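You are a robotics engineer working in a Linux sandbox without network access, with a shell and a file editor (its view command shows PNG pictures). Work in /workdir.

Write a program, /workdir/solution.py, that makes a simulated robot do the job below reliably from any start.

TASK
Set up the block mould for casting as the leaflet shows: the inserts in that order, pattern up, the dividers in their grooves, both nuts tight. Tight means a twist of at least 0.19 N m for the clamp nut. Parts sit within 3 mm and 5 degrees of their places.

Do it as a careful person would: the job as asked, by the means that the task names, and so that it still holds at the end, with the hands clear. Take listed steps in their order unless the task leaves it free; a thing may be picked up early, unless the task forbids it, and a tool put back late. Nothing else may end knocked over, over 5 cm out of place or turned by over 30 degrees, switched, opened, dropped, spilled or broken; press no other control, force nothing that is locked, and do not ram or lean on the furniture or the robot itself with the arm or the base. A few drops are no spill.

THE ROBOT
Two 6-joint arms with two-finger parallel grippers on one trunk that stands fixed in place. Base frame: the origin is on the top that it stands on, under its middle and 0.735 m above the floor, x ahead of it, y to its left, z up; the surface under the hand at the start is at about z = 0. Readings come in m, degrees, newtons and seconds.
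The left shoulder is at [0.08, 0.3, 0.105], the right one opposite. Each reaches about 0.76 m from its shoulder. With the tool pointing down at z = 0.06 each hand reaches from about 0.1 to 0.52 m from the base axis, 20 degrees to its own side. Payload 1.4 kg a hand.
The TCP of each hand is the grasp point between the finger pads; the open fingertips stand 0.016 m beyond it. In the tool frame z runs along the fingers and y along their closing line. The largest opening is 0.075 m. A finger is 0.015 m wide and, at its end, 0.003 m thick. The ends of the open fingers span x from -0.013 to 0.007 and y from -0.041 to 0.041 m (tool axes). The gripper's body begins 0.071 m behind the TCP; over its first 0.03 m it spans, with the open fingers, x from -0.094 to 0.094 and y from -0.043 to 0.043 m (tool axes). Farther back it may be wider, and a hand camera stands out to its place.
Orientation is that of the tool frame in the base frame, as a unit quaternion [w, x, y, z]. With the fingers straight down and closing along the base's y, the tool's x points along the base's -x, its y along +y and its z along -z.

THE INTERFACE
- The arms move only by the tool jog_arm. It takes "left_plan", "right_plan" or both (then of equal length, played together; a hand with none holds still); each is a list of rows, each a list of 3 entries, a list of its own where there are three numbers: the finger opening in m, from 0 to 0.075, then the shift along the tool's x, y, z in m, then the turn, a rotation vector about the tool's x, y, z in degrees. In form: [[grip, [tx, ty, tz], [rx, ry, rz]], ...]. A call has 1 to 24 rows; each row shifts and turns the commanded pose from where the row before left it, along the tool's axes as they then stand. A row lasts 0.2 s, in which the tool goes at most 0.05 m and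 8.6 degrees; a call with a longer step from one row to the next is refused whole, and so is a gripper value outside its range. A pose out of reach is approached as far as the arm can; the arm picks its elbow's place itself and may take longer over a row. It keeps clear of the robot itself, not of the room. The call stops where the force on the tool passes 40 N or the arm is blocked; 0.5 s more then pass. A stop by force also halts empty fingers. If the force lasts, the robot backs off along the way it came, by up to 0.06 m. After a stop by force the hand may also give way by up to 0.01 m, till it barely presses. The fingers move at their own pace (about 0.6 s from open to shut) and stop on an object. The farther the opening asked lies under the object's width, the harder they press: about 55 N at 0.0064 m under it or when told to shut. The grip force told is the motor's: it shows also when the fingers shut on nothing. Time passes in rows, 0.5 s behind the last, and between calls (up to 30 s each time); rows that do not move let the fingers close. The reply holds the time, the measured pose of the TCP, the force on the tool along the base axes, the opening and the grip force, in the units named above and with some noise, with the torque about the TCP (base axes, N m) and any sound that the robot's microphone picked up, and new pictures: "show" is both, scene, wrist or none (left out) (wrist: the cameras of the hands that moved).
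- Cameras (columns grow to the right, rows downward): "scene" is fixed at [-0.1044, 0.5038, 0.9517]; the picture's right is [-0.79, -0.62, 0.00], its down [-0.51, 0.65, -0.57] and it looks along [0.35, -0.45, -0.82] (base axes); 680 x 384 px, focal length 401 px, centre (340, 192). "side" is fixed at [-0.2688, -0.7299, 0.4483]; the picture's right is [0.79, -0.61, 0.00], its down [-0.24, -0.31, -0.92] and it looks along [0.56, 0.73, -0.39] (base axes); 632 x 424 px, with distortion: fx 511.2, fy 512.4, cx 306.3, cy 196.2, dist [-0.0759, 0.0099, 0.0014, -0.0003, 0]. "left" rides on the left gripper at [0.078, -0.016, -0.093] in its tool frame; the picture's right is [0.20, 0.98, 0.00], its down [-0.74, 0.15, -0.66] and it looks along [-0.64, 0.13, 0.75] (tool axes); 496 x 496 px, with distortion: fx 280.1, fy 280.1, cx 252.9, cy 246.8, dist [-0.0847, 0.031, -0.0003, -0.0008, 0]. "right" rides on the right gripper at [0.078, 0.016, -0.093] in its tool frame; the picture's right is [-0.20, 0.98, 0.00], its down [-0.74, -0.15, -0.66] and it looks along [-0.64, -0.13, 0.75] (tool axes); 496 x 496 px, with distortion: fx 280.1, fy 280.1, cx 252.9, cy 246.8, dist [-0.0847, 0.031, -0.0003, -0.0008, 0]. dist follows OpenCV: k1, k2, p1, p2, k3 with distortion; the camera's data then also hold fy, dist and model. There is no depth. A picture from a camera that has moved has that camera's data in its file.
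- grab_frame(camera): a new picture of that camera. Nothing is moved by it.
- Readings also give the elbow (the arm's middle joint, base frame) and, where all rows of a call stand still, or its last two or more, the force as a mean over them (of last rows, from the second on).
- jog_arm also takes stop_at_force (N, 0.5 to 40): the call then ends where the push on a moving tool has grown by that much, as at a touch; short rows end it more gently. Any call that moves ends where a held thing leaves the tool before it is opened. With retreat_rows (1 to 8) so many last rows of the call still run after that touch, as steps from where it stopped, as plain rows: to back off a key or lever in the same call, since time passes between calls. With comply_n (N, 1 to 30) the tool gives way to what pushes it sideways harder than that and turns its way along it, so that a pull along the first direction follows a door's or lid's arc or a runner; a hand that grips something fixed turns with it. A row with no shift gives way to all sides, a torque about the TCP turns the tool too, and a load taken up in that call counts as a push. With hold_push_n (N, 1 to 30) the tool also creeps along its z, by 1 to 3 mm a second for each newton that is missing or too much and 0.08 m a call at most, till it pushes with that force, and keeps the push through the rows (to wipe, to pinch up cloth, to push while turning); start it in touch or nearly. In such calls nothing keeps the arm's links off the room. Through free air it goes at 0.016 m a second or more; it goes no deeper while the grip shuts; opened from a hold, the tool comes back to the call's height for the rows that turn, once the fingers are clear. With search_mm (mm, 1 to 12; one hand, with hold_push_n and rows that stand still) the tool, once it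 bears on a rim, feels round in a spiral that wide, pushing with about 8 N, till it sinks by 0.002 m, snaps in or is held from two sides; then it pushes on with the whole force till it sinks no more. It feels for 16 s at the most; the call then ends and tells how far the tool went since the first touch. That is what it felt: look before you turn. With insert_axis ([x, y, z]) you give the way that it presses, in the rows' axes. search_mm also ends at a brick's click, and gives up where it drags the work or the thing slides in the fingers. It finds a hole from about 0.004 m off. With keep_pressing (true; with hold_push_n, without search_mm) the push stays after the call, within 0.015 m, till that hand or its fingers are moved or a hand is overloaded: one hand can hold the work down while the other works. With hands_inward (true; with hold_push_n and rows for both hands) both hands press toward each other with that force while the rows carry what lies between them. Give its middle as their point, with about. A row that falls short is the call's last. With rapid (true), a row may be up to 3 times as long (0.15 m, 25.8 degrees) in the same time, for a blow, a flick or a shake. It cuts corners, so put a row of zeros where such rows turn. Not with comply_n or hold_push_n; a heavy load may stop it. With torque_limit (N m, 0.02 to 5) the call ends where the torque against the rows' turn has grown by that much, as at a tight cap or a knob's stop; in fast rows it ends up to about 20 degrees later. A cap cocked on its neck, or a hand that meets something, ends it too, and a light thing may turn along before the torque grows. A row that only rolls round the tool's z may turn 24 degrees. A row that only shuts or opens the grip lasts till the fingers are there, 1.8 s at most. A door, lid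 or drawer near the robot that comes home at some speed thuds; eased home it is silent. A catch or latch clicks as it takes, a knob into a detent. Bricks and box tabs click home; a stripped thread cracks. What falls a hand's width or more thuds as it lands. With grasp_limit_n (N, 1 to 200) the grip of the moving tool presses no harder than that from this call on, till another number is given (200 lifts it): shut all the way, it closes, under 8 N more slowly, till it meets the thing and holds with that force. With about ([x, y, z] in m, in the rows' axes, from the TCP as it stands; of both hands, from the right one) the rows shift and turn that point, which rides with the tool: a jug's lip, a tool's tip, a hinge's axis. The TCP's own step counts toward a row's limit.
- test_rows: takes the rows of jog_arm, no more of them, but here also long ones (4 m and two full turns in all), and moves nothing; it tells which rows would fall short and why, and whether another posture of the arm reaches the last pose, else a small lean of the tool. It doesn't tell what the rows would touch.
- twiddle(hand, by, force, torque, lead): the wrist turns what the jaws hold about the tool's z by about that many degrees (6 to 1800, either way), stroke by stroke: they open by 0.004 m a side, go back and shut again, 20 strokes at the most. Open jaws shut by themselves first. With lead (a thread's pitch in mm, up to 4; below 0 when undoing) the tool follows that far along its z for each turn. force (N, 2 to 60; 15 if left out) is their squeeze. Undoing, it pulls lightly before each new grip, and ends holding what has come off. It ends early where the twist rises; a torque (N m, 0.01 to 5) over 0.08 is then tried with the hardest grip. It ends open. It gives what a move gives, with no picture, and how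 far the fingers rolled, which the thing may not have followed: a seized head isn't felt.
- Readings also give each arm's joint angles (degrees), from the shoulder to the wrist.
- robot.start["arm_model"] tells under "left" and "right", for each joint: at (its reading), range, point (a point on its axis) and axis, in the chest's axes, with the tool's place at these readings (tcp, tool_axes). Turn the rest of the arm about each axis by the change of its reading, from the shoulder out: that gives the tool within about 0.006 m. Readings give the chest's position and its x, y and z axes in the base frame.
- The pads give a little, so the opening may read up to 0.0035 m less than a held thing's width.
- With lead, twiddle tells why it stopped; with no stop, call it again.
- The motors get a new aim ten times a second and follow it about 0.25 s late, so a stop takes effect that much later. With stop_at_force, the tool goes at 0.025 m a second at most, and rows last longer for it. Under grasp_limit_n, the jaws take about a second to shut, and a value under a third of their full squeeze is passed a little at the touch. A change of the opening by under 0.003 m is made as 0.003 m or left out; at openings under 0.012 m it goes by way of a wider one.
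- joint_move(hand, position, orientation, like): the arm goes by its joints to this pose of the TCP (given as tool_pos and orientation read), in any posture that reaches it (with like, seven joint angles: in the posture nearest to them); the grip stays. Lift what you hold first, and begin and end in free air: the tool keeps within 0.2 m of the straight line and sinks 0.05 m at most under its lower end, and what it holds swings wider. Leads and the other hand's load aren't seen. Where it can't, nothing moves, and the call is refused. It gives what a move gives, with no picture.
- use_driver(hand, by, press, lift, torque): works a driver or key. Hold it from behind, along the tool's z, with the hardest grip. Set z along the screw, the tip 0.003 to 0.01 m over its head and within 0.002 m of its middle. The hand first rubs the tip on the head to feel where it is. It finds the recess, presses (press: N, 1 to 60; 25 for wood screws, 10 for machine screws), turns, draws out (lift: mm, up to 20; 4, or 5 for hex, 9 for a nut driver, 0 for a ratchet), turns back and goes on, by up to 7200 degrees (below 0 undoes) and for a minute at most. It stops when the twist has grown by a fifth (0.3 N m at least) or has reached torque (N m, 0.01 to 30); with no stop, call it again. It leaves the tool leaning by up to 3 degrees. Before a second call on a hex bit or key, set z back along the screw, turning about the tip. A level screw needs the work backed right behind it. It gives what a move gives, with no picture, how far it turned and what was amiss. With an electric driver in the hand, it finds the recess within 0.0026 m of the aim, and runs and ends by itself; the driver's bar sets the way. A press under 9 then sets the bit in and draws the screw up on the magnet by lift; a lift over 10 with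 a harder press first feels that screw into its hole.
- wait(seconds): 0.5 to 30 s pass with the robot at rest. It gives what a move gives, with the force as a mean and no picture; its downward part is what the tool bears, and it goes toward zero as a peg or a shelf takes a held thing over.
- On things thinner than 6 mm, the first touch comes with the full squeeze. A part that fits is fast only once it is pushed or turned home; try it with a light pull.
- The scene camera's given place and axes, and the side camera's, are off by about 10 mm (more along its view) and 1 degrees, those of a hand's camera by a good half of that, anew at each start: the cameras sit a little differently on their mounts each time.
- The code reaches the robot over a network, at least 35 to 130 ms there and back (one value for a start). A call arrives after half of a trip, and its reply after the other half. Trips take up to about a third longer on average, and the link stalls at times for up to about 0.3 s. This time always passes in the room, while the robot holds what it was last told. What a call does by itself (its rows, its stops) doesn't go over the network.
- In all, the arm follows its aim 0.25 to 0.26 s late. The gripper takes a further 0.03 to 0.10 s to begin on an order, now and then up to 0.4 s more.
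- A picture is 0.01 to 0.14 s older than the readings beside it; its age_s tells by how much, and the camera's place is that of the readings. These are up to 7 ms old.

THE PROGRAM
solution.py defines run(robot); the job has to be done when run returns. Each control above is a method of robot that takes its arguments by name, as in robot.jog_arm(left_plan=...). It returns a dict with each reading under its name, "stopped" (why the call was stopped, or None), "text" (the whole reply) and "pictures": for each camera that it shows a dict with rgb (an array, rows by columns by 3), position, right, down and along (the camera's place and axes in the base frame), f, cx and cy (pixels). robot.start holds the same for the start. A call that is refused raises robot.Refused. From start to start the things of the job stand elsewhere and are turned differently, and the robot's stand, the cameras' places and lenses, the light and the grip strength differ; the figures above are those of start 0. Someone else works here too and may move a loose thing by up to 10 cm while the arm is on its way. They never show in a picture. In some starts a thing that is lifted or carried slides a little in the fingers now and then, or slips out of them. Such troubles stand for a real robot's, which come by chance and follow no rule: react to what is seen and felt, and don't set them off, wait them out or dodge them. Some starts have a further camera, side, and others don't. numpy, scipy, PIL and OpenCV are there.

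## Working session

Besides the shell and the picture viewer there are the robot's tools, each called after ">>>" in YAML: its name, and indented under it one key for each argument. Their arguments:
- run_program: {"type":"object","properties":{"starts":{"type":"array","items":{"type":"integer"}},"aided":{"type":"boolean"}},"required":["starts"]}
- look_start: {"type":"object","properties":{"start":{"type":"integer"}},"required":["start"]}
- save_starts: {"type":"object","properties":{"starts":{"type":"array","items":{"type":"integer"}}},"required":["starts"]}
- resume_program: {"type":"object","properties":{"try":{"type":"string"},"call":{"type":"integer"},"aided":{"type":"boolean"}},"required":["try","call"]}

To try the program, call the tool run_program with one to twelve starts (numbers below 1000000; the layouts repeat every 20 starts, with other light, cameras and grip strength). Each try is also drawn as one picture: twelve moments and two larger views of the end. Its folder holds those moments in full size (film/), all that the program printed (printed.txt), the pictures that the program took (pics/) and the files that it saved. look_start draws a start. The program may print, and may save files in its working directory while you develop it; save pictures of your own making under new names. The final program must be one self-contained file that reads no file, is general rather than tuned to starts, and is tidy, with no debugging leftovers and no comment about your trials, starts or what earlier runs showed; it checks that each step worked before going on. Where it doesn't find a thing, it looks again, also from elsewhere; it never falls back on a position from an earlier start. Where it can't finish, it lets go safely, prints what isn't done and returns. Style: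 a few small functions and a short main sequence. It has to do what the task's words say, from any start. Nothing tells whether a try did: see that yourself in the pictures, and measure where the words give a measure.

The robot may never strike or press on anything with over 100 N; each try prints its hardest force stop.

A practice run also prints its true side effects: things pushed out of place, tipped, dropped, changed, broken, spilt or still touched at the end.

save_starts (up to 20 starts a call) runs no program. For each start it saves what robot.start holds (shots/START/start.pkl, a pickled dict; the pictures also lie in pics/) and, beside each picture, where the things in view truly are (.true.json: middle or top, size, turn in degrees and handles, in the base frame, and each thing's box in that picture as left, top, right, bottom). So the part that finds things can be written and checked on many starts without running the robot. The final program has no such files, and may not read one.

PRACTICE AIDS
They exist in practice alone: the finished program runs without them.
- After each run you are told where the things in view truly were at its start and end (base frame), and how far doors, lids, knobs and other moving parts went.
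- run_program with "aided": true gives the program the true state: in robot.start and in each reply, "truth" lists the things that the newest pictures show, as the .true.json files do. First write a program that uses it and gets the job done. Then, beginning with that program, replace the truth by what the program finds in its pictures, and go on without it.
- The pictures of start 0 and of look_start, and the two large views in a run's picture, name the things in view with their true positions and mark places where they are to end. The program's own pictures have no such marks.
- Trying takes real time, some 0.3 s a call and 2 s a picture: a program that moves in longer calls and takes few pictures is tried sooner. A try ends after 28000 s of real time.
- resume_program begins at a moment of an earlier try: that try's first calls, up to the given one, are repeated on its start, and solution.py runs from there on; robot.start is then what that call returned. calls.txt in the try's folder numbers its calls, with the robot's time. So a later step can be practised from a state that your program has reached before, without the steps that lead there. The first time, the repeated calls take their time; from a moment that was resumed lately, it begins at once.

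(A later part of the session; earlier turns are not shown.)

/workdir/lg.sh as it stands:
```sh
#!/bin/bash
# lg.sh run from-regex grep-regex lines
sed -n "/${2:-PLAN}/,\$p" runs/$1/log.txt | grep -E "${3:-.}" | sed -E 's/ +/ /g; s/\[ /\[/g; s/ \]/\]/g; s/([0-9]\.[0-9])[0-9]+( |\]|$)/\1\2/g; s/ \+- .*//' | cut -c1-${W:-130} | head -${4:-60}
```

```bash
cd /workdir; for s in 61 63 65 68 69 70; do echo "== $s"; grep -E '^ *(felt|nut |TROUBLE|RESULT nut|CHECKPOINT|DROPPED)' runs/031_start$s/log.txt | sed -E 's/ +/ /g' | cut -c1-130 | head -44; done
```

```text
== 61
CHECKPOINT 0 ready call 61 t 122.2
DROPPED rail 152.5
TROUBLE dev drop TRUE [ 3.7 -6.9 -41.9] tilt 0 dyaw -1.3
CHECKPOINT 4 rail call 120 t 240.1
CHECKPOINT 5 rail call 158 t 314.8
TROUBLE a pose is out of reach TRUE [-0.5 4. -5.5] tilt 0
 felt 1.1 -1.4 [ 0.85 0.48 -0.16] TRUE [ 0.6 0.2 -0.5] tilt 1
 nut [-0.71 -0.19 6.96] TRUE [ 0.7 0.2 -0.5] tilt 0 TRUE [-0. -0. 6.5] tilt 0
RESULT nut v62 0.65 0.73 proud -0.3 [ 0.09 0. -0.61 -0.69 1.23 -0. ] TRUE [-0. -0. -0.] tilt 0
CHECKPOINT 12 nut call 219 t 435.1
 felt 3.7 -3.8 [ 0. 0.5 -0.86] TRUE [ 0.2 0.5 -0.5] tilt 2
 nut [-0.44 -0.63 7.69] TRUE [ 0.5 0.6 -1.2] tilt 0 TRUE [0. 0. 6.5] tilt 0
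RESULT nut v75 0.73 0.83 proud -1.7 [ 0.34 -0.26 -2.15 1.53 1.15 -0. ] TRUE [ 0. 0. -0.] tilt 0
CHECKPOINT 13 nut call 265 t 527.5
DROPPED divider 550.5
TROUBLE dev drop TRUE [ -3.3 -1.4 -63.4] tilt 0 dyaw -0.4
CHECKPOINT 6 divider call 318 t 610.5
== 63
CHECKPOINT 0 ready call 61 t 111.9
DROPPED rail 141.8
TROUBLE dev drop TRUE [ 3. 0.4 -47.6] tilt 0 dyaw -0.7
CHECKPOINT 4 rail call 117 t 220.6
CHECKPOINT 5 rail call 158 t 304.5
 felt 2.3 -2.5 [-0.54 0.31 -0.76] TRUE [-0.5 -0.5 -0.5] tilt 3
 nut [0.08 0.31 6.9 ] TRUE [-0. -0.3 -0.4] tilt 0 TRUE [0. 0. 6.5] tilt 0
RESULT nut v57 0.70 0.73 proud -0.8 [ 0.3 -0.54 -1.48 -2.36 1.76 0. ] TRUE [ 0. 0. -0.] tilt 0
CHECKPOINT 12 nut call 196 t 373.4
 felt 1.9 -2.2 [ 0.5 0.5 -0.69] TRUE [ 0.7 0.9 -0.5] tilt 2
 nut [-0.59 -0.39 7. ] TRUE [ 0.6 0.4 -0.5] tilt 0 TRUE [-0. 0. 6.5] tilt 0
RESULT nut v70 0.59 0.57 proud -1.2 [-0.65 -0.61 -1.56 -1. 1.36 -0. ] TRUE [-0. 0. -0.] tilt 0
CHECKPOINT 13 nut call 248 t 446.1
DROPPED divider 459.7
TROUBLE dev drop TRUE [ -4. 1.5 -91.4] tilt 0 dyaw -0.1
CHECKPOINT 6 divider call 303 t 528.1
== 65
CHECKPOINT 0 ready call 60 t 116.0
DROPPED rail 147.8
TROUBLE dev drop TRUE [ 1.3 0.1 -51.3] tilt 0 dyaw 0.3
CHECKPOINT 4 rail call 122 t 232.3
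CHECKPOINT 5 rail call 158 t 301.1
 felt 1.9 -2.4 [ 0.51 -0.55 -0.65] TRUE [ 1.1 -1.2 -0.5] tilt 1
 nut [-0.07 -0.12 6.97] TRUE [ 0.1 0.1 -0.5] tilt 0 TRUE [-0. -0. 6.5] tilt 0
RESULT nut v56 0.72 0.76 proud -0.8 [-0.23 0. -0.96 0.83 -0.38 -0. ] TRUE [-0. -0. -0.] tilt 0
CHECKPOINT 12 nut call 199 t 374.5
 felt 2.9 -3.6 [ 0.41 0.66 -0.63] TRUE [ 0.9 0.5 -0.5] tilt 3
 nut [-0.43 -0.65 6.88] TRUE [ 0.4 0.7 -0.4] tilt 0 TRUE [-0. -0. 6.5] tilt 0
RESULT nut v65 0.39 0.46 proud -0.5 [-0.41 -0.15 -1.01 -2.05 -0.97 -0. ] TRUE [-0. -0. -0.] tilt 0
CHECKPOINT 13 nut call 231 t 427.3
TROUBLE a pose is out of reach TRUE [-0.5 0.3 0.3] tilt 0 dyaw -0.4
CHECKPOINT 6 divider call 322 t 603.9
== 68
CHECKPOINT 0 ready call 62 t 115.2
DROPPED rail 137.1
TROUBLE dev drop TRUE [ 0.6 -6.6 -44.6] tilt 0 dyaw 2.5
TROUBLE the rail is not in the fingers TRUE [-1.9 -6.9 1.4] tilt 0 dyaw 0.5
TROUBLE the way is not clear TRUE [ -1.2 15.6 -120.8] tilt 0 dyaw 12.2
TROUBLE the way is not clear TRUE [ 20.5 -7.9 -99.9] tilt 90 dyaw 1.3
CHECKPOINT 4 rail call 169 t 313.9
TROUBLE the way is not clear TRUE [ 7.6 -3.6 -25.7] tilt 90 dyaw 157.2
TROUBLE the way is not clear TRUE [ 28.9 7.9 -76.6] tilt 90 dyaw -12.3
TROUBLE the rail is not in the fingers TRUE [ 20.4 -2.1 -35.9] tilt 90 dyaw 179.9
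TROUBLE the way is not clear TRUE [ -1.6 -3.6 -93.1] tilt 90 dyaw -139.9
 felt 1.3 -1.8 [ 0.56 0.6 -0.56] TRUE [ 0.7 0.3 -0.5] tilt 2
 nut [-0.85 -0.74 7.24] TRUE [ 0.8 0.7 -0.7] tilt 0 TRUE [0. 0. 6.5] tilt 0
RESULT nut v127 0.58 0.68 proud -1.2 [-0.1 -1.16 -1.52 -1.59 0.1 -0. ] TRUE [ 0. 0. -0.] tilt 0
CHECKPOINT 12 nut call 547 t 1059.2
TROUBLE the nut is not where it was TRUE [ 0.5 0.2 -0.2] tilt 90
TROUBLE the nut is not where it was TRUE [ 0.6 0.3 -0.7] tilt 90
TROUBLE the nut is not where it was TRUE [ 2. -0. 0.4] tilt 90
TROUBLE the nut is not where it was TRUE [ 0.9 0.4 -0.8] tilt 90
TROUBLE the nut is not where it was TRUE [1. 1.2 1.5] tilt 90
TROUBLE the nut is not where it was TRUE [ 0.5 0.3 -0.2] tilt 90
== 69
CHECKPOINT 0 ready call 60 t 107.4
DROPPED rail 129.4
TROUBLE dev drop TRUE [ 1.5 -5.8 -42.2] tilt 0 dyaw -0.3
CHECKPOINT 4 rail call 119 t 218.1
CHECKPOINT 5 rail call 157 t 298.3
 felt 1.5 -2.2 [ 0.61 0.6 -0.5 ] TRUE [ 0.9 0.6 -0.5] tilt 3
 nut [ 1.94 0.95 12.12] TRUE [ 0.2 1.2 -0.6] tilt 4 TRUE [ 2. 2. 11.5] tilt 4
 felt 1.5 -2.2 [ 0.61 0.61 -0.5 ] TRUE [ 1.2 1.1 -0.5] tilt 4
 nut [ 1.65 1.91 12.12] TRUE [ 0.5 1.2 -0.6] tilt 4 TRUE [ 2. 3. 11.5] tilt 4
 felt -3.2 4.6 [ 0.61 0.6 -0.51] TRUE [-3.4 -3. 4.5] tilt 3
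 nut [-0.49 -1.74 6.66] TRUE [-3.5 -3.2 4.8] tilt 4 TRUE [-4. -5. 11.5] tilt 4
RESULT nut v73 0.00 0.00 proud -6.4 [-0.53 0.51 -6.49 -0.35 -0.37 -0. ] TRUE [-44. 14. -55.] tilt 90
TROUBLE the nut is not in its place TRUE [-43.6 14.7 -48.5] tilt 90
RESULT nut v76 0.00 0.00 proud -5.1 [-0.09 -0.33 -5.28 -0.34 0.53 -0. ] TRUE [-44. 14. -55.] tilt 90
 felt 1.4 -1.9 [ 0.6 0.6 -0.52] TRUE [ 0.4 1.3 -0.5] tilt 4
 nut [-0.62 -0.96 6.71] TRUE [ 0.7 1. -0.2] tilt 0 TRUE [0. 0. 6.5] tilt 0
RESULT nut v91 0.64 0.68 proud -1.4 [-0.39 -0.22 -1.51 -0.47 -0.25 -0. ] TRUE [ 0. 0. -0.] tilt 0
CHECKPOINT 12 nut call 300 t 549.3
TROUBLE the nut is not where it was TRUE [ 1.1 1.5 -3.9] tilt 90
TROUBLE the nut is not where it was TRUE [ 1. -3.2 2.1] tilt 90
TROUBLE the nut is not where it was TRUE [ 17.7 -25.8 -42.9] tilt 90
TROUBLE the nut is not where it was TRUE [ 17.5 -26.4 -43.1] tilt 90
TROUBLE the nut is not where it was TRUE [-8.3 -1.4 -4.7] tilt 90
TROUBLE the nut is not where it was TRUE [-2.2 5. -3.3] tilt 90
TROUBLE the nut is not where it was TRUE [ 0.9 -3.1 2. ] tilt 90
TROUBLE the nut is not where it was TRUE [ 1.7 4.5 -3.1] tilt 90
TROUBLE the nut is not where it was TRUE [ 17. -26.7 -42.4] tilt 90
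== 70
CHECKPOINT 0 ready call 59 t 112.1
DROPPED rail 138.3
TROUBLE dev drop TRUE [ -0.5 -5. -45.8] tilt 0 dyaw 1.8
CHECKPOINT 4 rail call 113 t 216.6
CHECKPOINT 5 rail call 153 t 297.1
 felt 1.1 -1.6 [ 0.48 0.76 -0.43] TRUE [ 0.6 1.2 -0.5] tilt 2
 nut [ 3.86 3.41 12.2 ] TRUE [ 0.4 1.7 -0.7] tilt 3 TRUE [ 4. 5. 11.5] tilt 3
 felt -4.4 6.5 [ 0.47 0.76 -0.44] TRUE [-3.3 -5.1 5.5] tilt 1
 nut [3.26 4.96 1.31] TRUE [-3.1 -5. 5.2] tilt 0 TRUE [0. 0. 6.5] tilt 0
 felt 5.8 -7.0 [ 0.46 0.74 -0.49] TRUE [ 2.7 5.3 -5.5] tilt 0
 nut [-3.53 -5.93 12.11] TRUE [ 3.7 5.8 -5.6] tilt 0 TRUE [ 0.3 -0.3 6.5] tilt 0
 felt 5.8 -7.0 [ 0.45 0.73 -0.5 ] TRUE [0.1 6.8 0.5] tilt 3
 nut [-2.93 -6.62 12.32] TRUE [ 2. 6.9 -2.8] tilt 2 TRUE [-0.8 0.1 9.5] tilt 2
 felt 5.3 -7.0 [ 0.46 0.73 -0.5 ] TRUE [-0.3 6.1 4.5] tilt 5
TROUBLE a pose is out of reach TRUE [-0.3 6.1 4.5] tilt 5
 felt 0.2 -0.3 [ 0.47 0.76 -0.45] TRUE [ 0.3 0.6 -0.5] tilt 3
TROUBLE a pose is out of reach TRUE [ 0.6 0.5 -0.3] tilt 2
TROUBLE the nut is not where it was TRUE [ 54.7 -21.5 -1. ] tilt 0
 felt 0.1 -0.2 [ 0.47 0.75 -0.46] TRUE [ 0.5 0.5 -0.5] tilt 3
 nut [0.7 1.45 5.61] TRUE [-0.3 -1.3 0.9] tilt 0 TRUE [ 0.1 -0.3 6.5] tilt 0
RESULT nut v122 0.58 0.62 proud 0.6 [ 0.21 0. 0.17 1.97 0.55 -0. ] TRUE [ 0.1 -0.3 -0. ] tilt 0
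CHECKPOINT 12 nut call 461 t 921.4
 felt 4.8 -4.8 [-0.44 0.02 -0.9 ] TRUE [-1.4 -2.8 -2.5] tilt 3
 nut [1.34 3.03 9. ] TRUE [-1.2 -2.5 -2.5] tilt 0 TRUE [-0.1 0.3 6.5] tilt 0
RESULT nut v137 0.70 0.77 proud 1.4 [ 0.53 0.74 0.99 -0.76 -1.83 0. ] TRUE [-0.1 0.3 -0. ] tilt 0
CHECKPOINT 13 nut call 509 t 1005.4
DROPPED divider 1034.5
TROUBLE dev drop TRUE [ 0.3 -3.1 -78.3] tilt 0 dyaw -0.4
```

```bash
cd /workdir; W=150 ./lg.sh 031_start52 'CHECKPOINT 5' '^ *(PLAN|held|off|settle|down|felt|nut|RETRY|RESULT)' 56
```

```text
PLAN nut (True, 'right', array([-7.21, 0. , 17.44, 0. , 145. , 0.]), array([419.81, -31.55, 69.5 , 0. , 0. , 32.6]))
 settle 1.3 [-0.7 0.3 -0.9 0.1 0.1 0.0] lag [0.0 -0.0 -0.0 -0.0 -0. 0.0]
 held fit 0.8 0.8 v48 b0/2 0 [-0.6 0.0 -0.5 -0.0 -0.5 0.0] TRUE [2.5 3.2 -0.5] tilt 47
 held fit 0.6 0.6 v49 b0/2 1 [-0.4 0.0 -0.6 0.0 -0.9 -0.0] TRUE [0.9 0.6 0.1] tilt 1
 off [-4.6 -7.5 -0.6 0.2 1.8 0.2] 8.9
 settle 1.3 [-0.1 -0.4 -3.5 -0.4 0.4 -0.0] lag [0.0 -0.2 0. -0.1 -0. 0.0]
 settle 1.7 [-1.5 -0.4 -0.9 -0.1 0.2 0.1] lag [0.0 -0.2 -0.0 -0.2 0.0 0.0]
 held fit 0.6 0.6 v50 b0/2 1 [-0.4 0.0 -0.7 -0.0 -1.0 0.] TRUE [0.8 0.3 0.2] tilt 1
 off [-1.8 0.4 -0.6 -0.0 0.1 0.1] 1.9
 settle 1.9 [-1.4 -0.9 -1.7 -0.3 0.2 -0.1] lag [-0.0 -0.2 -0.1 -0.2 -0.0 0.0]
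 settle 0.3 [-0.1 -0.1 -0.7 -0.0 0.3 -0.0] lag [-0. -0.3 -0.0 -0.3 0.0 -0.0]
 held fit 0.6 0.6 v51 b0/2 1 [-0.5 0.0 -0.6 -0. -1.0 0.] TRUE [0.4 0. 0.2] tilt 1
 off [-0.0 0.9 -0.7 0.0 0.2 0.1] 0.9
 down 0 [-0.5 0.8 12.5 0.0 0.1 0.1] [0.5, -0.2, 0.0]
 down 0 [0.4 1.3 11.0 -0.0 -0.2 0.2] [0.3, 0.3, 1.4]
 felt 0.7 -1.1 [0.8 0.5 -0.2] TRUE [1. 0.4 -0.5] tilt 1
 off [-0.9 2.5 -1.3 -0.0 0.1 0.2] 2.7
 settle 1.8 [-1.5 0.8 -1.1 -0.1 0.1 0.0] lag [-0.0 -0.3 -0.1 -0.3 0. -0.0]
 settle 1.0 [-0.3 1.0 0.4 -0.0 0.0 -0.0] lag [-0.1 -0.3 -0.0 -0.4 -0.0 -0.1]
 off [0.3 0.2 0.1 0.1 0.0 -0.0] 0.4
 down 0 [-0.4 -0.6 11.3 -0.1 0.0 0.2] [-1.8, -0.8, -0.6]
 down 0 [-0.3 0.4 10.9 -0.0 -0.2 0.3] [-4.4, -2.9, 1.0]
 down 1 [-0.4 -0.6 10.6 -0.0 -0.4 0.0] [-2.4, -0.9, 2.4]
 down 2 [-0.5 -0.1 10.3 0.0 -0.6 -0.0] [-5.3, -4.1, 3.9]
 down 3 [5.0 0.1 11.1 0.1 -2.0 -0.0] [-3.2, -3.3, 3.0]
 nut [4.0 3.3 12.2] TRUE [1.1 1. -0.7] tilt 3 TRUE [5. 4. 11.5] tilt 3
RETRY nut TRUE [5. 4. 11.5] tilt 3
 held fit 0.6 0.6 v56 b0/2 1 [-0.6 0.0 -0.5 -0. -0.9 0.] TRUE [0.9 0.4 0.6] tilt 1
 held fit 0.6 0.6 v57 b0/2 1 [-0.8 0.0 -0.2 -0. -1.0 0.] TRUE [0.5 0.1 0.6] tilt 1
 off [1.7 -6.0 6.8 -0.0 -0.2 -0.0] 6.6
 held fit 0.6 0.6 v58 b0/2 1 [-0.8 0. -0.2 -0.0 -1.2 0.0] TRUE [0.6 0.2 0.7] tilt 1
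 off [0.6 -1.9 2.7 0.1 -0.4 0.1] 2.1
 settle 0.5 [0.1 -0.5 -0.2 0.0 -0.0 -0.2] lag [-0.1 -0.3 -0.0 -0.4 -0.0 -0.2]
 held fit 0.6 0.6 v59 b0/2 1 [-1. 0.0 -0.1 -0. -1.0 0.] TRUE [-0.5 0.3 -0.] tilt 1
 off [-0.2 0.6 -0.4 -0.0 0.0 -0.1] 0.7
 down 0 [-0.5 -0.1 11.0 -0.1 0.1 -0.1] [0.5, 1.6, 0.0]
 down 0 [2.3 0.9 10.7 0.0 -0.7 -0.] [0.6, 0.7, 1.0]
 felt 0.8 -1.3 [0.8 0.5 -0.2] TRUE [0.8 0.5 -0.5] tilt 2
 off [0.6 1.6 2.7 -0.0 -0.6 -0.0] 1.9
 settle 0.8 [-0.2 -0.8 0.7 0.0 0.1 0.0] lag [-0.0 -0.3 -0.0 -0.5 0.0 -0.1]
 settle 0.7 [0.0 -0.5 1.5 0. -0.1 0.0] lag [-0.0 -0.2 -0.0 -0.5 0.0 -0.1]
 off [-0.3 -1.1 1.2 0.0 -0.1 -0.0] 1.2
 settle 1.5 [0.9 1.1 0.4 -0.0 -0.2 -0.1] lag [-0.1 -0.3 0.1 -0.5 -0.1 -0.1]
 settle 1.3 [-1.3 0.2 0.4 -0.0 0.0 0.0] lag [-0.1 -0.2 0.0 -0.6 -0.1 -0.1]
 off [-0.7 0.2 0.5 0.1 0.1 0.0] 0.8
 down 0 [0.4 0.0 12.0 0.1 -0.0 0.3] [-1.6, -1.0, -0.6]
 down 0 [2.9 -0.3 12.1 0.1 -0.7 0.1] [-0.8, -1.3, 0.0]
 down 1 [3.3 0.3 12.0 0.1 -0.9 0.0] [-2.0, -1.9, 0.2]
 down 2 [6.1 -0.5 12.1 0.1 -1.8 0.1] [-0.7, -0.3, 0.0]
 down 3 [6.6 0.9 7.3 0.1 -1.8 0.2] [-1.3, -2.2, 2.3]
 down 0 [6.8 -0.1 7.4 0.1 -1.5 0.1] [-1.3, -0.8, 0.2]
 nut [7.4 5.2 7.5] TRUE [1.5 0.3 -0.1] tilt 3 TRUE [9. 5. 7.5] tilt 3
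RESULT nut v65 0.0 0.0 proud -1.6 [-0.2 -0.7 -1.8 0.7 0.8 0.] TRUE [59. 17. -67.] tilt 180
RESULT nut v68 0.2 0.2 proud 3.5 [0.4 -0.2 3.2 0.4 1.0 -0.] TRUE [59. 17. -67.] tilt 180
PLAN nut (True, 'right', array([5.37, -1.44, 19.01, -172.86, 22.76, 32.0]), array([419.81, -31.55, 69.5 , -0. , -0. , -132.3]))
PLAN nut (True, 'right', array([5.56, -0. , 19.01, -176.99, 0. , 32.8]), array([419.81, -31.55, 69.5 , -0. , -0. , -147.3]))
```

```bash
cd /workdir; W=210 ./lg.sh 031_start47 'CHECKPOINT 4' '^ *(PLAN|held|closed|jog|SOUND|TROUBLE|travel|inspect|pick|CHECK)' 34; echo; W=210 ./lg.sh 031_start68 'DROPPED' '^ *(PLAN|held|closed|jog.*(left the|leaves|stopped|slid|drop)|SOUND|TROUBLE|inspect|pick|CHECK)' 70
```

```text
CHECKPOINT 4 rail call 116 t 215.0
PLAN rail (True, 'left', array([-2. , -2.04, 37.76, -122.05, -122.05, -10.6]), array([296.18, 156.41, 21.5 , 0. , 0. , 175.9]))
 travel left 3 clear 18 [14.7 43.5 54.3 79.2 -9.8 107.9]
 inspect v39 fit 0.8 [0.8] tilt 1 [-3. -1. -0. -0. 0. -1.] TRUE [1.7 -2.1 -1.2] tilt 0 dyaw -0.2
 pick v40 fit 0.8 [] tilt 1 [-0. 1. 1. -0. 0. 0.] TRUE [1.9 -3.3 -1.8] tilt 0 dyaw -0.4
 closed 21.7 58.2 [0.3 0. 1.0 -0. 0.1 0.]
 held fit 0.8 0.8 v41 b0/2 0 [-1.7 -0.0 1.2 -0.0 0.3 0.2] TRUE [1.1 -1.4 -1.4] tilt 0 dyaw -0.0
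 travel left 4 clear 30 [-16.6 -6.2 110.7 73.0 9.8 -103.1]
 jog left 6 {} F [-1.0, -0.9, -1.0] t 237.9 | stopped in row 5 (left hand): the held thing left the tool; the commanded pose is now the measured one left joints allow a turn about the tool's z of: [0.0, -30.0] 
TROUBLE the way is not clear TRUE [1.7 -2.6 -97.8] tilt 0 dyaw 0.1
 travel left 4 clear 15 [-22.6 -35.9 114.8 76.5 2.6 8.4]
 travel left 1 clear 92 [25.2 18.1 54.9 81.6 1.9 5.7]
PLAN rail (True, 'left', array([-2. , -6.43, 37.46, -115.82, 115.82, 21.4]), array([296.18, 156.41, 21.5 , 0. , 0. , 175.9]))
 travel left 1 clear 26 [20.4 49.8 39.7 82.8 -20.0 -65.0]
 inspect v44 fit 0.9 [0.9] tilt 1 [-2. -2. -1. -0. 0. -1.] TRUE [1.5 -3.4 -0.8] tilt 0 dyaw -0.1
 pick v45 fit 0.9 [] tilt 1 [1. 0. 1. 0. -0. 0.] TRUE [1.1 -3.5 -2.2] tilt 0 dyaw -0.2
 closed 21.6 58.1 [-0.6 0. -2. -0. -0.0 0.]
 held fit 0.9 0.6 v46 b0/2 0 [-0.8 -0.2 -1.1 0.2 -0.0 -0.0] TRUE [1.9 -2.7 -1.1] tilt 0 dyaw -0.2
 travel left 3 clear 19 [-26.3 -4.4 106.8 68.0 19.1 65.9]
 jog left 4 {} F [0.8, 0.1, -0.1] t 269.2 | stopped in row 4 (left hand): the held thing left the tool; the commanded pose is now the measured one left joints allow a turn about the tool's z of: [20.0, -50.0] /
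TROUBLE the way is not clear TRUE [2.2 -3.5 -97.] tilt 0 dyaw 0.0
 travel left 4 clear 15 [-22.6 -35.9 114.9 76.4 2.6 8.4]
 travel left 1 clear 92 [25.3 17.9 55.3 81.4 1.9 5.7]
PLAN rail (True, 'left', array([-2. , -44.04, 37.76, -122.05, -122.05, -10.6]), array([296.18, 156.41, 21.5 , 0. , 0. , 175.9]))
 travel left 1 clear 27 [9.4 43.1 54.7 80.8 -10.2 103.2]
 inspect v49 fit 0.8 [0.8] tilt 1 [-0. -4. -1. -0. -1. -1.] TRUE [0.9 -0.9 -0.7] tilt 0 dyaw 0.3
 pick v50 fit 0.7 [] tilt 1 [-1. 2. 0. -0. 0. 0.] TRUE [2.1 -3.1 -0.7] tilt 0 dyaw -0.1
 closed 21.6 57.7 [-0.2 0. -0.3 0. -0.0 -0.]
 held fit 0.7 0.7 v51 b0/2 0 [-1.4 -0.0 -0.5 -0.2 -0.1 0.5] TRUE [1.7 -2.5 -0.7] tilt 1 dyaw 0.2
 travel left 3 clear 14 [-6.6 -7.9 112.8 73.9 10.6 -93.3]
 held fit 0.3 0.3 v52 b0/2 1 [-1.3 -0.1 -0.4 -0.2 -0.1 0.4] TRUE [0.9 -0.5 -0.9] tilt 1 dyaw -0.3
 held fit 0.3 0.3 v53 b0/2 1 [-1.2 -0.1 -0.4 -0.2 -0.2 0.4] TRUE [1. 0.4 -0.5] tilt 1 dyaw 0.2
 held fit 0.3 0.3 v54 b0/2 1 [-1.1 -0.1 -0.4 -0.1 -0.0 0.3] TRUE [0.7 -0.3 -0.4] tilt 0 dyaw -0.2
CHECKPOINT 5 rail call 194 t 358.8

TROUBLE dev drop TRUE [0.6 -6.6 -44.6] tilt 0 dyaw 2.5
PLAN rail (True, 'left', array([-2. , 46.6 , 37.55, 119.84, 119.84, -14.7]), array([369.62, 71.19, 21.5 , 0. , 0. , 1.9]))
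 inspect v33 fit 0.8 [0.8] tilt 1 [1. 0. -2. -0. -1. -0.] TRUE [0.5 -5.2 1.1] tilt 0 dyaw 0.3
 pick v34 fit 0.8 [] tilt 1 [-0. 0. -0. -0. 0. -0.] TRUE [0.1 -4.9 1.4] tilt 0 dyaw 0.5
 closed 21.4 57.4 [-0.5 0. 0.2 -0. -0.3 -0.]
 jog left 3 {} F [-0.3, 0.7, -0.8] t 166.2 | stopped in row 3 (left hand): the held thing left the tool; the commanded pose is now the measured one left joints allow a turn about the tool's z of: [220.0, -20.0]
TROUBLE the rail is not in the fingers TRUE [-1.9 -6.9 1.4] tilt 0 dyaw 0.5
PLAN rail (True, 'left', array([-2. , 22.17, 37.12, 111.63, 111.63, -27.8]), array([369.62, 71.19, 21.5 , 0. , 0. , 1.9]))
 inspect v37 fit 0.9 [0.8] tilt 1 [1. 0. -2. 0. -1. -0.] TRUE [0.5 -5.1 0.6] tilt 0 dyaw -0.3
 pick v38 fit 0.9 [] tilt 1 [-1. 0. 0. -0. -0. -0.] TRUE [-0.1 -4.8 0.5] tilt 0 dyaw -0.1
 closed 21.4 56.8 [-0.4 0. -0.3 0. -0.6 0.]
 held fit 0.8 0.8 v39 b0/2 0 [0.3 -0.0 -1.1 0.2 -0.0 -0.0] TRUE [1. -4.5 0.1] tilt 0 dyaw -0.2
 jog left 24 {} F [0.4, -0.5, 0.4] t 195.7 | stopped in row 4 (left hand): the held thing left the tool; the commanded pose is now the measured one left joints allow a turn about the tool's z of: [200.0, -40.0]
 SOUND ['heard: thud']
TROUBLE the way is not clear TRUE [-1.2 15.6 -120.8] tilt 0 dyaw 12.2
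PLAN rail (True, 'left', array([-2. , 46.6 , 37.55, 119.84, 119.84, -14.7]), array([369.62, 71.19, 21.5 , 0. , 0. , 1.9]))
 inspect v42 fit 0.7 [0.9] tilt 3 [8. -43. -1. -2. -0. 1.] TRUE [-0.1 3.1 -0.7] tilt 0 dyaw -0.2
PLAN rail (True, 'left', array([-2. , 6.43, 37.46, 115.82, 115.82, -21.4]), array([369.62, 71.19, 21.5 , 0. , 0. , 1.9]))
 inspect v43 fit 0.9 [0.9] tilt 3 [1. -38. -3. -0. -1. 0.] TRUE [0.9 -6.2 0.7] tilt 0 dyaw 0.4
 pick v44 fit 0.8 [] tilt 2 [-0. -1. -1. -0. 1. 0.] TRUE [0.6 -7. 1.1] tilt 0 dyaw 0.3
 closed 21.6 56.8 [-0.9 0. -0. 0. -0.1 0.]
 held fit 0.9 0.9 v45 b0/2 0 [-0.5 -0.0 0.2 0.2 -0.0 -0.3] TRUE [-0.4 -5.3 0.8] tilt 1 dyaw 0.4
 jog left 4 {} F [-0.6, -1.0, -0.3] t 231.8 | stopped in row 4 (left hand): the held thing left the tool; the commanded pose is now the measured one left joints allow a turn about the tool's z of: [190.0, -50.0
TROUBLE the way is not clear TRUE [20.5 -7.9 -99.9] tilt 90 dyaw 1.3
PLAN rail (True, 'left', array([-2. , 4.6 , 37.55, 119.84, 119.84, -14.7]), array([369.62, 71.19, 21.5 , 0. , 0. , 1.9]))
 inspect v48 fit 0.7 [0.8] tilt 1 [3. 0. -4. -0. -0. -0.] TRUE [1.9 -4.1 2.4] tilt 0 dyaw -0.1
 pick v49 fit 0.7 [] tilt 1 [-0. 1. -0. -0. -0. 0.] TRUE [1.2 -3.4 2.7] tilt 0 dyaw -0.1
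 closed 21.6 57.6 [0.2 0. 1.1 -0. -0.2 -0.]
 held fit 0.8 0.8 v50 b0/2 0 [0.1 -0.1 0.8 -0.3 -0.3 0.0] TRUE [2. -4. 1.9] tilt 0 dyaw -0.1
 held fit 0.8 0.8 v51 b0/2 1 [0.2 -0.0 0.9 -0.3 -0.2 0.0] TRUE [-0.8 -0.7 -0.4] tilt 1 dyaw 0.5
 held fit 0.8 0.8 v52 b0/2 1 [0.2 -0.0 0.9 -0.3 -0.2 0.0] TRUE [-0.4 -0.3 -0.] tilt 1 dyaw 0.3
 held fit 0.8 0.8 v53 b0/2 1 [0.4 -0.0 0.8 -0.2 -0.2 -0.0] TRUE [-0.9 -0.1 -0.3] tilt 0 dyaw -0.0
CHECKPOINT 4 rail call 169 t 313.9
PLAN rail (False, 'left', array([14. , -0.75, 20. , 69.28, -69.28, -69.2]), array([395.39, 360.86, 16.96, -35.88, -21.52, -113.7]))
 inspect v55 fit 0.7 [0.7] tilt 90 [-4. -1. 1. -0. 0. -0.] TRUE [2.9 -5.2 2.3] tilt 90 dyaw -95.5
 pick v56 fit 0.7 [] tilt 90 [-0. -1. -1. -0. -0. 0.] TRUE [2.2 -4.2 2.4] tilt 90 dyaw -88.8
 closed 39.7 57.0 [0.2 0. -0.5 0. -0.0 0.]
 held fit 0.7 0.7 v57 b0/2 0 [0.2 -0.1 -0.4 -0.0 0.1 -0.0] TRUE [2.8 -4.5 1.6] tilt 90 dyaw -97.7
PLAN rail (False, 'left', array([14.55, -4.6 , 20. , 62.08, -79.46, -79.4]), array([320.04, 416.62, 16.96, -26.83, -27.74, -85.1]))
 inspect v59 fit 0.9 [0.9] tilt 89 [-3. 2. -3. -0. -0. -0.] TRUE [0.6 -1.9 2.2] tilt 90 dyaw 171.7
 pick v60 fit 0.9 [] tilt 89 [-0. 0. 1. 0. -0. 0.] TRUE [-0.1 -2.5 2.3] tilt 90 dyaw 159.0
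 closed 39.7 57.2 [0.9 0. -0.0 0. 0.0 0.]
 held fit 0.9 0.8 v61 b0/2 0 [0.7 -0.1 0.0 0.0 0.0 0.0] TRUE [0.1 -2.3 1.2] tilt 89 dyaw 104.4
PLAN rail (False, 'left', array([14. , 0.75, 20. , -69.28, -69.28, 69.2]), array([432.45, 253.39, 16.96, -53.58, -0.9 , -169.9]))
 inspect v63 fit 0.9 [0.8] tilt 91 [-3. -2. 2. -0. 0. -0.] TRUE [1.7 -4. 1.8] tilt 90 dyaw 164.6
 pick v64 fit 0.9 [] tilt 91 [-0. 4. -0. -0. 0. -0.] TRUE [6.1 -4. 1.9] tilt 90 dyaw 153.3
 closed 39.7 56.7 [0.7 0. 0.4 -0. -0.1 0.]
 held fit 0.6 0.7 v65 b0/2 0 [1.1 0.0 1.9 0.0 -0.3 0.1] TRUE [7.3 -3. -20.8] tilt 90 dyaw 157.3
 jog left 6 {} F [0.0, -0.6, -1.7] t 421.4 | stopped in row 1 (left hand): the held thing left the tool; the commanded pose is now the measured one left joints allow a turn about the tool's z of: [100.0, -140.0
TROUBLE the way is not clear TRUE [7.6 -3.6 -25.7] tilt 90 dyaw 157.2
PLAN rail (True, 'left', array([-2. , -6.43, 37.46, -115.82, 115.82, 21.4]), array([293.66, 68.65, 21.5 , -0. , -0. , -178.0]))
 inspect v68 fit 0.7 [0.9] tilt 1 [10. 1. -0. -0. 0. 1.] TRUE [5.2 4. -9.9] tilt 90 dyaw 179.6
PLAN rail (False, 'left', array([14.55, -37.4 , 20. , -62.08, -79.46, 79.4]), array([432.45, 253.39, 16.96, -53.58, -0.9 , -169.9]))
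 inspect v69 fit 0.8 [0.8] tilt 90 [-2. -1. 1. -0. -0. -0.] TRUE [0.9 -3.5 1.3] tilt 90 dyaw 127.1
 pick v70 fit 0.8 [] tilt 90 [-0. -0. 0. 0. -0. -0.] TRUE [0.5 -3.3 1.5] tilt 90 dyaw 119.8
 closed 39.7 56.7 [-0.3 0. 0.9 -0. -0.1 0.]
 held fit 0.8 0.8 v71 b0/2 0 [-0.5 -0.1 0.3 -0.0 0.0 0.0] TRUE [-0.2 -3.2 0.6] tilt 90 dyaw 82.2
PLAN rail (False, 'left', array([14.55, -4.6 , 20. , 62.08, -79.46, -79.4]), array([320.04, 416.62, 16.96, -26.83, -27.74, -85.1]))
 inspect v73 fit 0.9 [0.9] tilt 90 [-1. 4. -0. -0. -0. -0.] TRUE [-0.1 -1.2 0.8] tilt 90 dyaw 45.9
 pick v74 fit 0.9 [] tilt 90 [-0. 1. -1. 0. -0. 0.] TRUE [0.5 0.1 1.1] tilt 90 dyaw -4.2
 closed 39.7 57.1 [0.8 0. 0.9 0. -0. 0.]
 held fit 0.9 0.9 v75 b0/2 1 [0.7 -0.0 1.1 0.0 -0.1 0.0] TRUE [0. 0.2 0.9] tilt 91 dyaw -174.9
 jog left 14 {} F [1.9, -1.0, 0.5] t 519.4 | stopped in row 14 (left hand): the held thing left the tool; the commanded pose is now the measured one left joints allow a turn about the tool's z of: [120.0, -130.
TROUBLE the way is not clear TRUE [28.9 7.9 -76.6] tilt 90 dyaw -12.3
PLAN rail (False, 'left', array([14. , 0.75, 20. , -69.28, -69.28, 69.2]), array([432.45, 253.39, 16.96, -53.58, -0.9 , -169.9]))
 inspect v78 fit 0.9 [0.8] tilt 91 [-3. -3. 2. -0. 0. -0.] TRUE [0.7 -3.7 1.6] tilt 90 dyaw -18.8
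 pick v79 fit 0.9 [] tilt 91 [-0. -1. 1. -0. 0. 0.] TRUE [0.1 -3. 2.1] tilt 90 dyaw -15.6
 closed 39.8 56.9 [-1.5 0. -0.0 0. -0.2 0.]
 held fit 0.9 0.9 v80 b0/2 0 [-1.8 -0.0 -0.9 -0.0 -0.2 0.0] TRUE [1.1 -2.7 1.] tilt 90 dyaw -55.0
PLAN rail (False, 'left', array([14. , 0.75, 20. , -69.28, -69.28, 69.2]), array([432.45, 253.39, 16.96, -53.58, -0.9 , -169.9]))
```

```bash
cd /workdir; for f in runs/02[3-9]_start*/log.txt runs/03*_start*/log.txt; do n=$(grep -c 'held thing left' $f); if [ $n -gt 0 ]; then echo "== $f $n picks $(grep -c '^  closed' $f)"; awk '/^PLAN/{k=$2" "$3; } /^  closed/{c++; printf "%s", (c>0?"":""); seq=seq" "substr(k,1,3)} /held thing left/{seq=seq"!"} END{print seq}' $f; fi; done
```

```text
== runs/025_start15/log.txt 1 picks 14
 flo! flo pyr rin rai rai div div div div cla cla nut nut
== runs/025_start2/log.txt 1 picks 15
 flo flo pyr rin! rin rai rai rai div div div div cla cla nut
== runs/028_start30/log.txt 1 picks 14
 flo pyr rin rai rai div div div div cla cla nut nut! nut
== runs/029_start42/log.txt 1 picks 14
 flo pyr rin rin rai rai! rai rai rai rai rai rai rai rai
== runs/029_start47/log.txt 1 picks 16
 flo pyr pyr rin rai rai div div div div cla cla! cla nut nut nut
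== runs/029_start52/log.txt 1 picks 14
 flo! flo pyr rin rai rai div div div div cla cla nut nut
== runs/031_start47/log.txt 2 picks 9
 rai rai rai! rai! rai nut nut div div
== runs/031_start52/log.txt 1 picks 7
 rai rai rai nut nut nut! nut
== runs/031_start68/log.txt 7 picks 22
 rai rai! rai! rai! rai rai rai rai! rai rai! rai rai rai! rai rai rai rai rai! rai nut nut nut
```

```bash
cd /workdir; W=200 ./lg.sh 031_start68 'CHECKPOINT 4' '^ *(PLAN|down|jog.*(left the|leaves|stopped|slid|drop)|SOUND|TROUBLE|CHECK|seen|FAIL)' 75 | sed -E 's/array//g; s/stopped in row.*the held thing left.*/LEFT/'
```

```text
CHECKPOINT 4 rail call 169 t 313.9
PLAN rail (False, 'left', ([14. , -0.75, 20. , 69.28, -69.28, -69.2]), ([395.39, 360.86, 16.96, -35.88, -21.52, -113.7]))
 down 0 [4.1 0.4 2.9 0.5 -1.0 -0.3] [0.0, 0.1, -0.8]
 down 0 [-0.7 -0.5 -1.6 -0.2 -0.6 0.1] [1.0, -0.3, 0.9]
 down 0 [-1.4 -0.4 -1.6 -0.3 0.0 -0.] [-1.2, 0.7, 1.2]
 seen v58 rail 0.9 0.7 tilt 89 0 TRUE [1.4 -5.2 1.9] tilt 90 dyaw 162.5
PLAN rail (False, 'left', ([14.55, -4.6 , 20. , 62.08, -79.46, -79.4]), ([320.04, 416.62, 16.96, -26.83, -27.74, -85.1]))
 down 0 [4.4 -1.2 1.3 -0.5 -1.0 0.4] [-0.1, -0.2, -0.7]
 down 0 [-0.5 -0.0 -0.6 -0.0 0.1 0.2] [0.3, -1.8, 3.8]
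 down 0 [-1.2 0.3 -0.5 -0.0 0.6 0.2] [0.2, -0.7, 2.6]
 seen v62 rail 0.8 0.7 tilt 92 0 TRUE [3.1 -5.7 1.5] tilt 90 dyaw 172.8
PLAN rail (False, 'left', ([14. , 0.75, 20. , -69.28, -69.28, 69.2]), ([432.45, 253.39, 16.96, -53.58, -0.9 , -169.9]))
 jog left 6 {} F [0.0, -0.6, -1.7] t 421.4 | LEFT
TROUBLE the way is not clear TRUE [7.6 -3.6 -25.7] tilt 90 dyaw 157.2
 seen v67 rail 0.5 0.4 tilt 1 0 TRUE [6.3 -6.3 -5.] tilt 90 dyaw -179.7
PLAN rail (True, 'left', ([-2. , -6.43, 37.46, -115.82, 115.82, 21.4]), ([293.66, 68.65, 21.5 , -0. , -0. , -178.0]))
PLAN rail (False, 'left', ([14.55, -37.4 , 20. , -62.08, -79.46, 79.4]), ([432.45, 253.39, 16.96, -53.58, -0.9 , -169.9]))
 down 0 [4.1 -0.3 3. -0.2 -0.5 -0.] [-0.8, -0.7, 0.3]
 down 0 [-1.4 -0.3 -1.9 -0.1 0.0 -0.0] [0.3, -0.4, 0.6]
 down 0 [-4.3 0.4 -0.4 -0.1 1.1 -0.0] [-0.1, 0.3, 1.5]
 seen v72 rail 0.9 0.7 tilt 90 0 TRUE [-0.2 -5.2 2.4] tilt 90 dyaw -17.4
PLAN rail (False, 'left', ([14.55, -4.6 , 20. , 62.08, -79.46, -79.4]), ([320.04, 416.62, 16.96, -26.83, -27.74, -85.1]))
 jog left 14 {} F [1.9, -1.0, 0.5] t 519.4 | LEFT
TROUBLE the way is not clear TRUE [28.9 7.9 -76.6] tilt 90 dyaw -12.3
 seen v77 rail 0.9 0.7 tilt 92 0 TRUE [2.6 -6. 2.3] tilt 90 dyaw -14.3
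PLAN rail (False, 'left', ([14. , 0.75, 20. , -69.28, -69.28, 69.2]), ([432.45, 253.39, 16.96, -53.58, -0.9 , -169.9]))
 down 0 [3.7 0.6 2.3 -0.1 -0.5 0.0] [-0.5, 0.0, -0.7]
 down 0 [-1.4 0.8 -2.4 -0.1 -0.0 0.1] [0.2, 0.3, 0.5]
 down 0 [-3.6 1.0 -1.3 -0.1 0.9 -0.0] [-0.1, 0.2, 0.0]
 seen v81 rail 0.8 0.7 tilt 90 0 TRUE [0.4 -3.5 2.7] tilt 90 dyaw -125.7
PLAN rail (False, 'left', ([14. , 0.75, 20. , -69.28, -69.28, 69.2]), ([432.45, 253.39, 16.96, -53.58, -0.9 , -169.9]))
 down 0 [5.3 0.1 4.9 -0.0 -0.5 0.0] [-0.6, 0.1, -0.3]
 down 0 [-0.2 0.6 -2.3 -0.1 -0.6 -0.0] [0.5, -0.5, 0.3]
 down 0 [-4.3 0.4 -0.9 -0.1 0.7 0.0] [-0.2, -0.7, 1.4]
 seen v85 rail 0.8 0.7 tilt 89 0 TRUE [0.1 -2.2 2.5] tilt 90 dyaw -140.9
PLAN rail (False, 'left', ([14. , 0.75, 20. , -69.28, -69.28, 69.2]), ([432.45, 253.39, 16.96, -53.58, -0.9 , -169.9]))
 jog left 17 {} F [-1.4, -0.3, -0.8] t 687.0 | LEFT
TROUBLE the rail is not in the fingers TRUE [20.4 -2.1 -35.9] tilt 90 dyaw 179.9
 seen v90 rail 0.8 0.7 tilt 90 0 TRUE [0.1 -4.7 2.8] tilt 90 dyaw 135.6
PLAN rail (False, 'left', ([14. , -42.75, 20. , 69.28, -69.28, -69.2]), ([395.39, 360.86, 16.96, -35.88, -21.52, -113.7]))
 down 0 [4.4 -1.6 0.1 -0.9 -1.4 0.1] [-0.7, 0.1, -0.1]
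 down 0 [-1.6 0.4 -1.8 0.0 0.3 0.1] [-1.9, -0.1, 3.1]
 down 0 [-2.3 0.3 -1.4 0.1 0.6 0.2] [-0.5, -1.7, 3.8]
 seen v94 rail 0.9 0.7 tilt 89 0 TRUE [1. -4.6 1.6] tilt 90 dyaw 160.3
PLAN rail (False, 'left', ([14.55, -4.6 , 20. , 62.08, -79.46, -79.4]), ([320.04, 416.62, 16.96, -26.83, -27.74, -85.1]))
 down 0 [5.1 0.7 1.5 -0.2 -0.8 0.1] [-0.6, -0.2, -1.3]
 down 0 [0.2 0.8 -1.5 -0.1 0.3 0.0] [0.7, 0.2, 2.7]
 down 0 [-0.5 1.3 -1.0 -0.1 0.9 -0.2] [0.6, -1.3, 3.4]
 seen v98 rail 0.7 0.6 tilt 93 0 TRUE [-2.2 -5.9 3.5] tilt 90 dyaw 161.3
PLAN rail (False, 'left', ([14.55, -37.4 , 20. , -62.08, -79.46, 79.4]), ([432.45, 253.39, 16.96, -53.58, -0.9 , -169.9]))
 down 0 [4.2 -0.6 4.0 -0.2 -0.6 0.3] [0.0, 0.5, -1.0]
 down 0 [-1.0 -0.0 -3.2 -0.2 -0.7 0.0] [-0.5, -0.4, -0.3]
 down 0 [-5.4 -0.2 -0.9 -0.0 1.0 0.0] [-0.2, -0.6, 0.8]
 seen v102 rail 0.8 0.7 tilt 90 0 TRUE [-0.5 -2.7 2.1] tilt 90 dyaw -69.7
PLAN rail (False, 'left', ([14. , 41.25, 20. , 69.28, -69.28, -69.2]), ([355.42, 359.52, 16.96, -35.88, -21.52, -113.7]))
 down 0 [3.2 -0.0 -0.1 0.5 -1.3 -0.0] [-0.2, -0.3, -0.2]
 down 0 [-1.1 -0.3 -1.1 -0.0 0.1 0.1] [-0.5, -0.9, 2.7]
 seen v106 rail 0.9 0.8 tilt 91 0 TRUE [1.4 -4.3 1.4] tilt 90 dyaw 150.8
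PLAN rail (False, 'left', ([14. , 0.75, 20. , -69.28, -69.28, 69.2]), ([432.45, 253.39, 16.96, -53.58, -0.9 , -169.9]))
 jog left 6 {} F [-1.2, -0.7, -1.4] t 929.0 | LEFT
TROUBLE the way is not clear TRUE [-1.6 -3.6 -93.1] tilt 90 dyaw -139.9
 seen v111 rail 0.8 0.7 tilt 91 0 TRUE [1.7 -4.8 2.2] tilt 90 dyaw 148.4
PLAN rail (False, 'left', ([14.55, -37.4 , 20. , -62.08, -79.46, 79.4]), ([432.45, 253.39, 16.96, -53.58, -0.9 , -169.9]))
 down 0 [4.0 -0.7 3.3 -0.2 -0.7 -0.0] [-0.3, 0.3, -0.7]
 down 0 [-1.8 -0.6 -1.9 -0.0 -0.2 -0.0] [0.2, -0.1, 1.2]
 down 0 [-4.2 -0.3 -0.7 -0.0 0.8 0.1] [0.9, -0.3, 1.2]
 seen v115 rail 0.7 0.7 tilt 90 0 TRUE [-0.4 -3.3 2.] tilt 90 dyaw -74.8
FAIL the rail could not be placed
PLAN nut (True, 'right', ([2.78, 4.81, 19.01, 144.97, 83.7 , -26.8]), ([369.62, 71.19, 69.5 , 0. , 0. , 166.9]))
 down 0 [0.7 -0.7 21.3 -0.4 0.4 0.0] [-0.9, -0.9, -0.1]
 down 1 [-0.1 -0.7 15.2 -0.3 0.3 -0.0] [0.6, 2.1, 0.1]
 down 0 [0.1 -0.5 11.6 -0.0 0.0 -0.0] [1.2, 1.7, 0.5]
 down 0 [0.1 -0.6 11.2 -0.1 0.1 -0.0] [2.1, 2.4, 3.7]
 down 0 [2.4 -0.3 8.7 0.2 -0.3 0.2] [1.4, 0.6, -0.5]
 down 0 [2.6 -0.1 7.0 -0.0 -0.3 0.0] [1.4, 1.0, 1.4]
```

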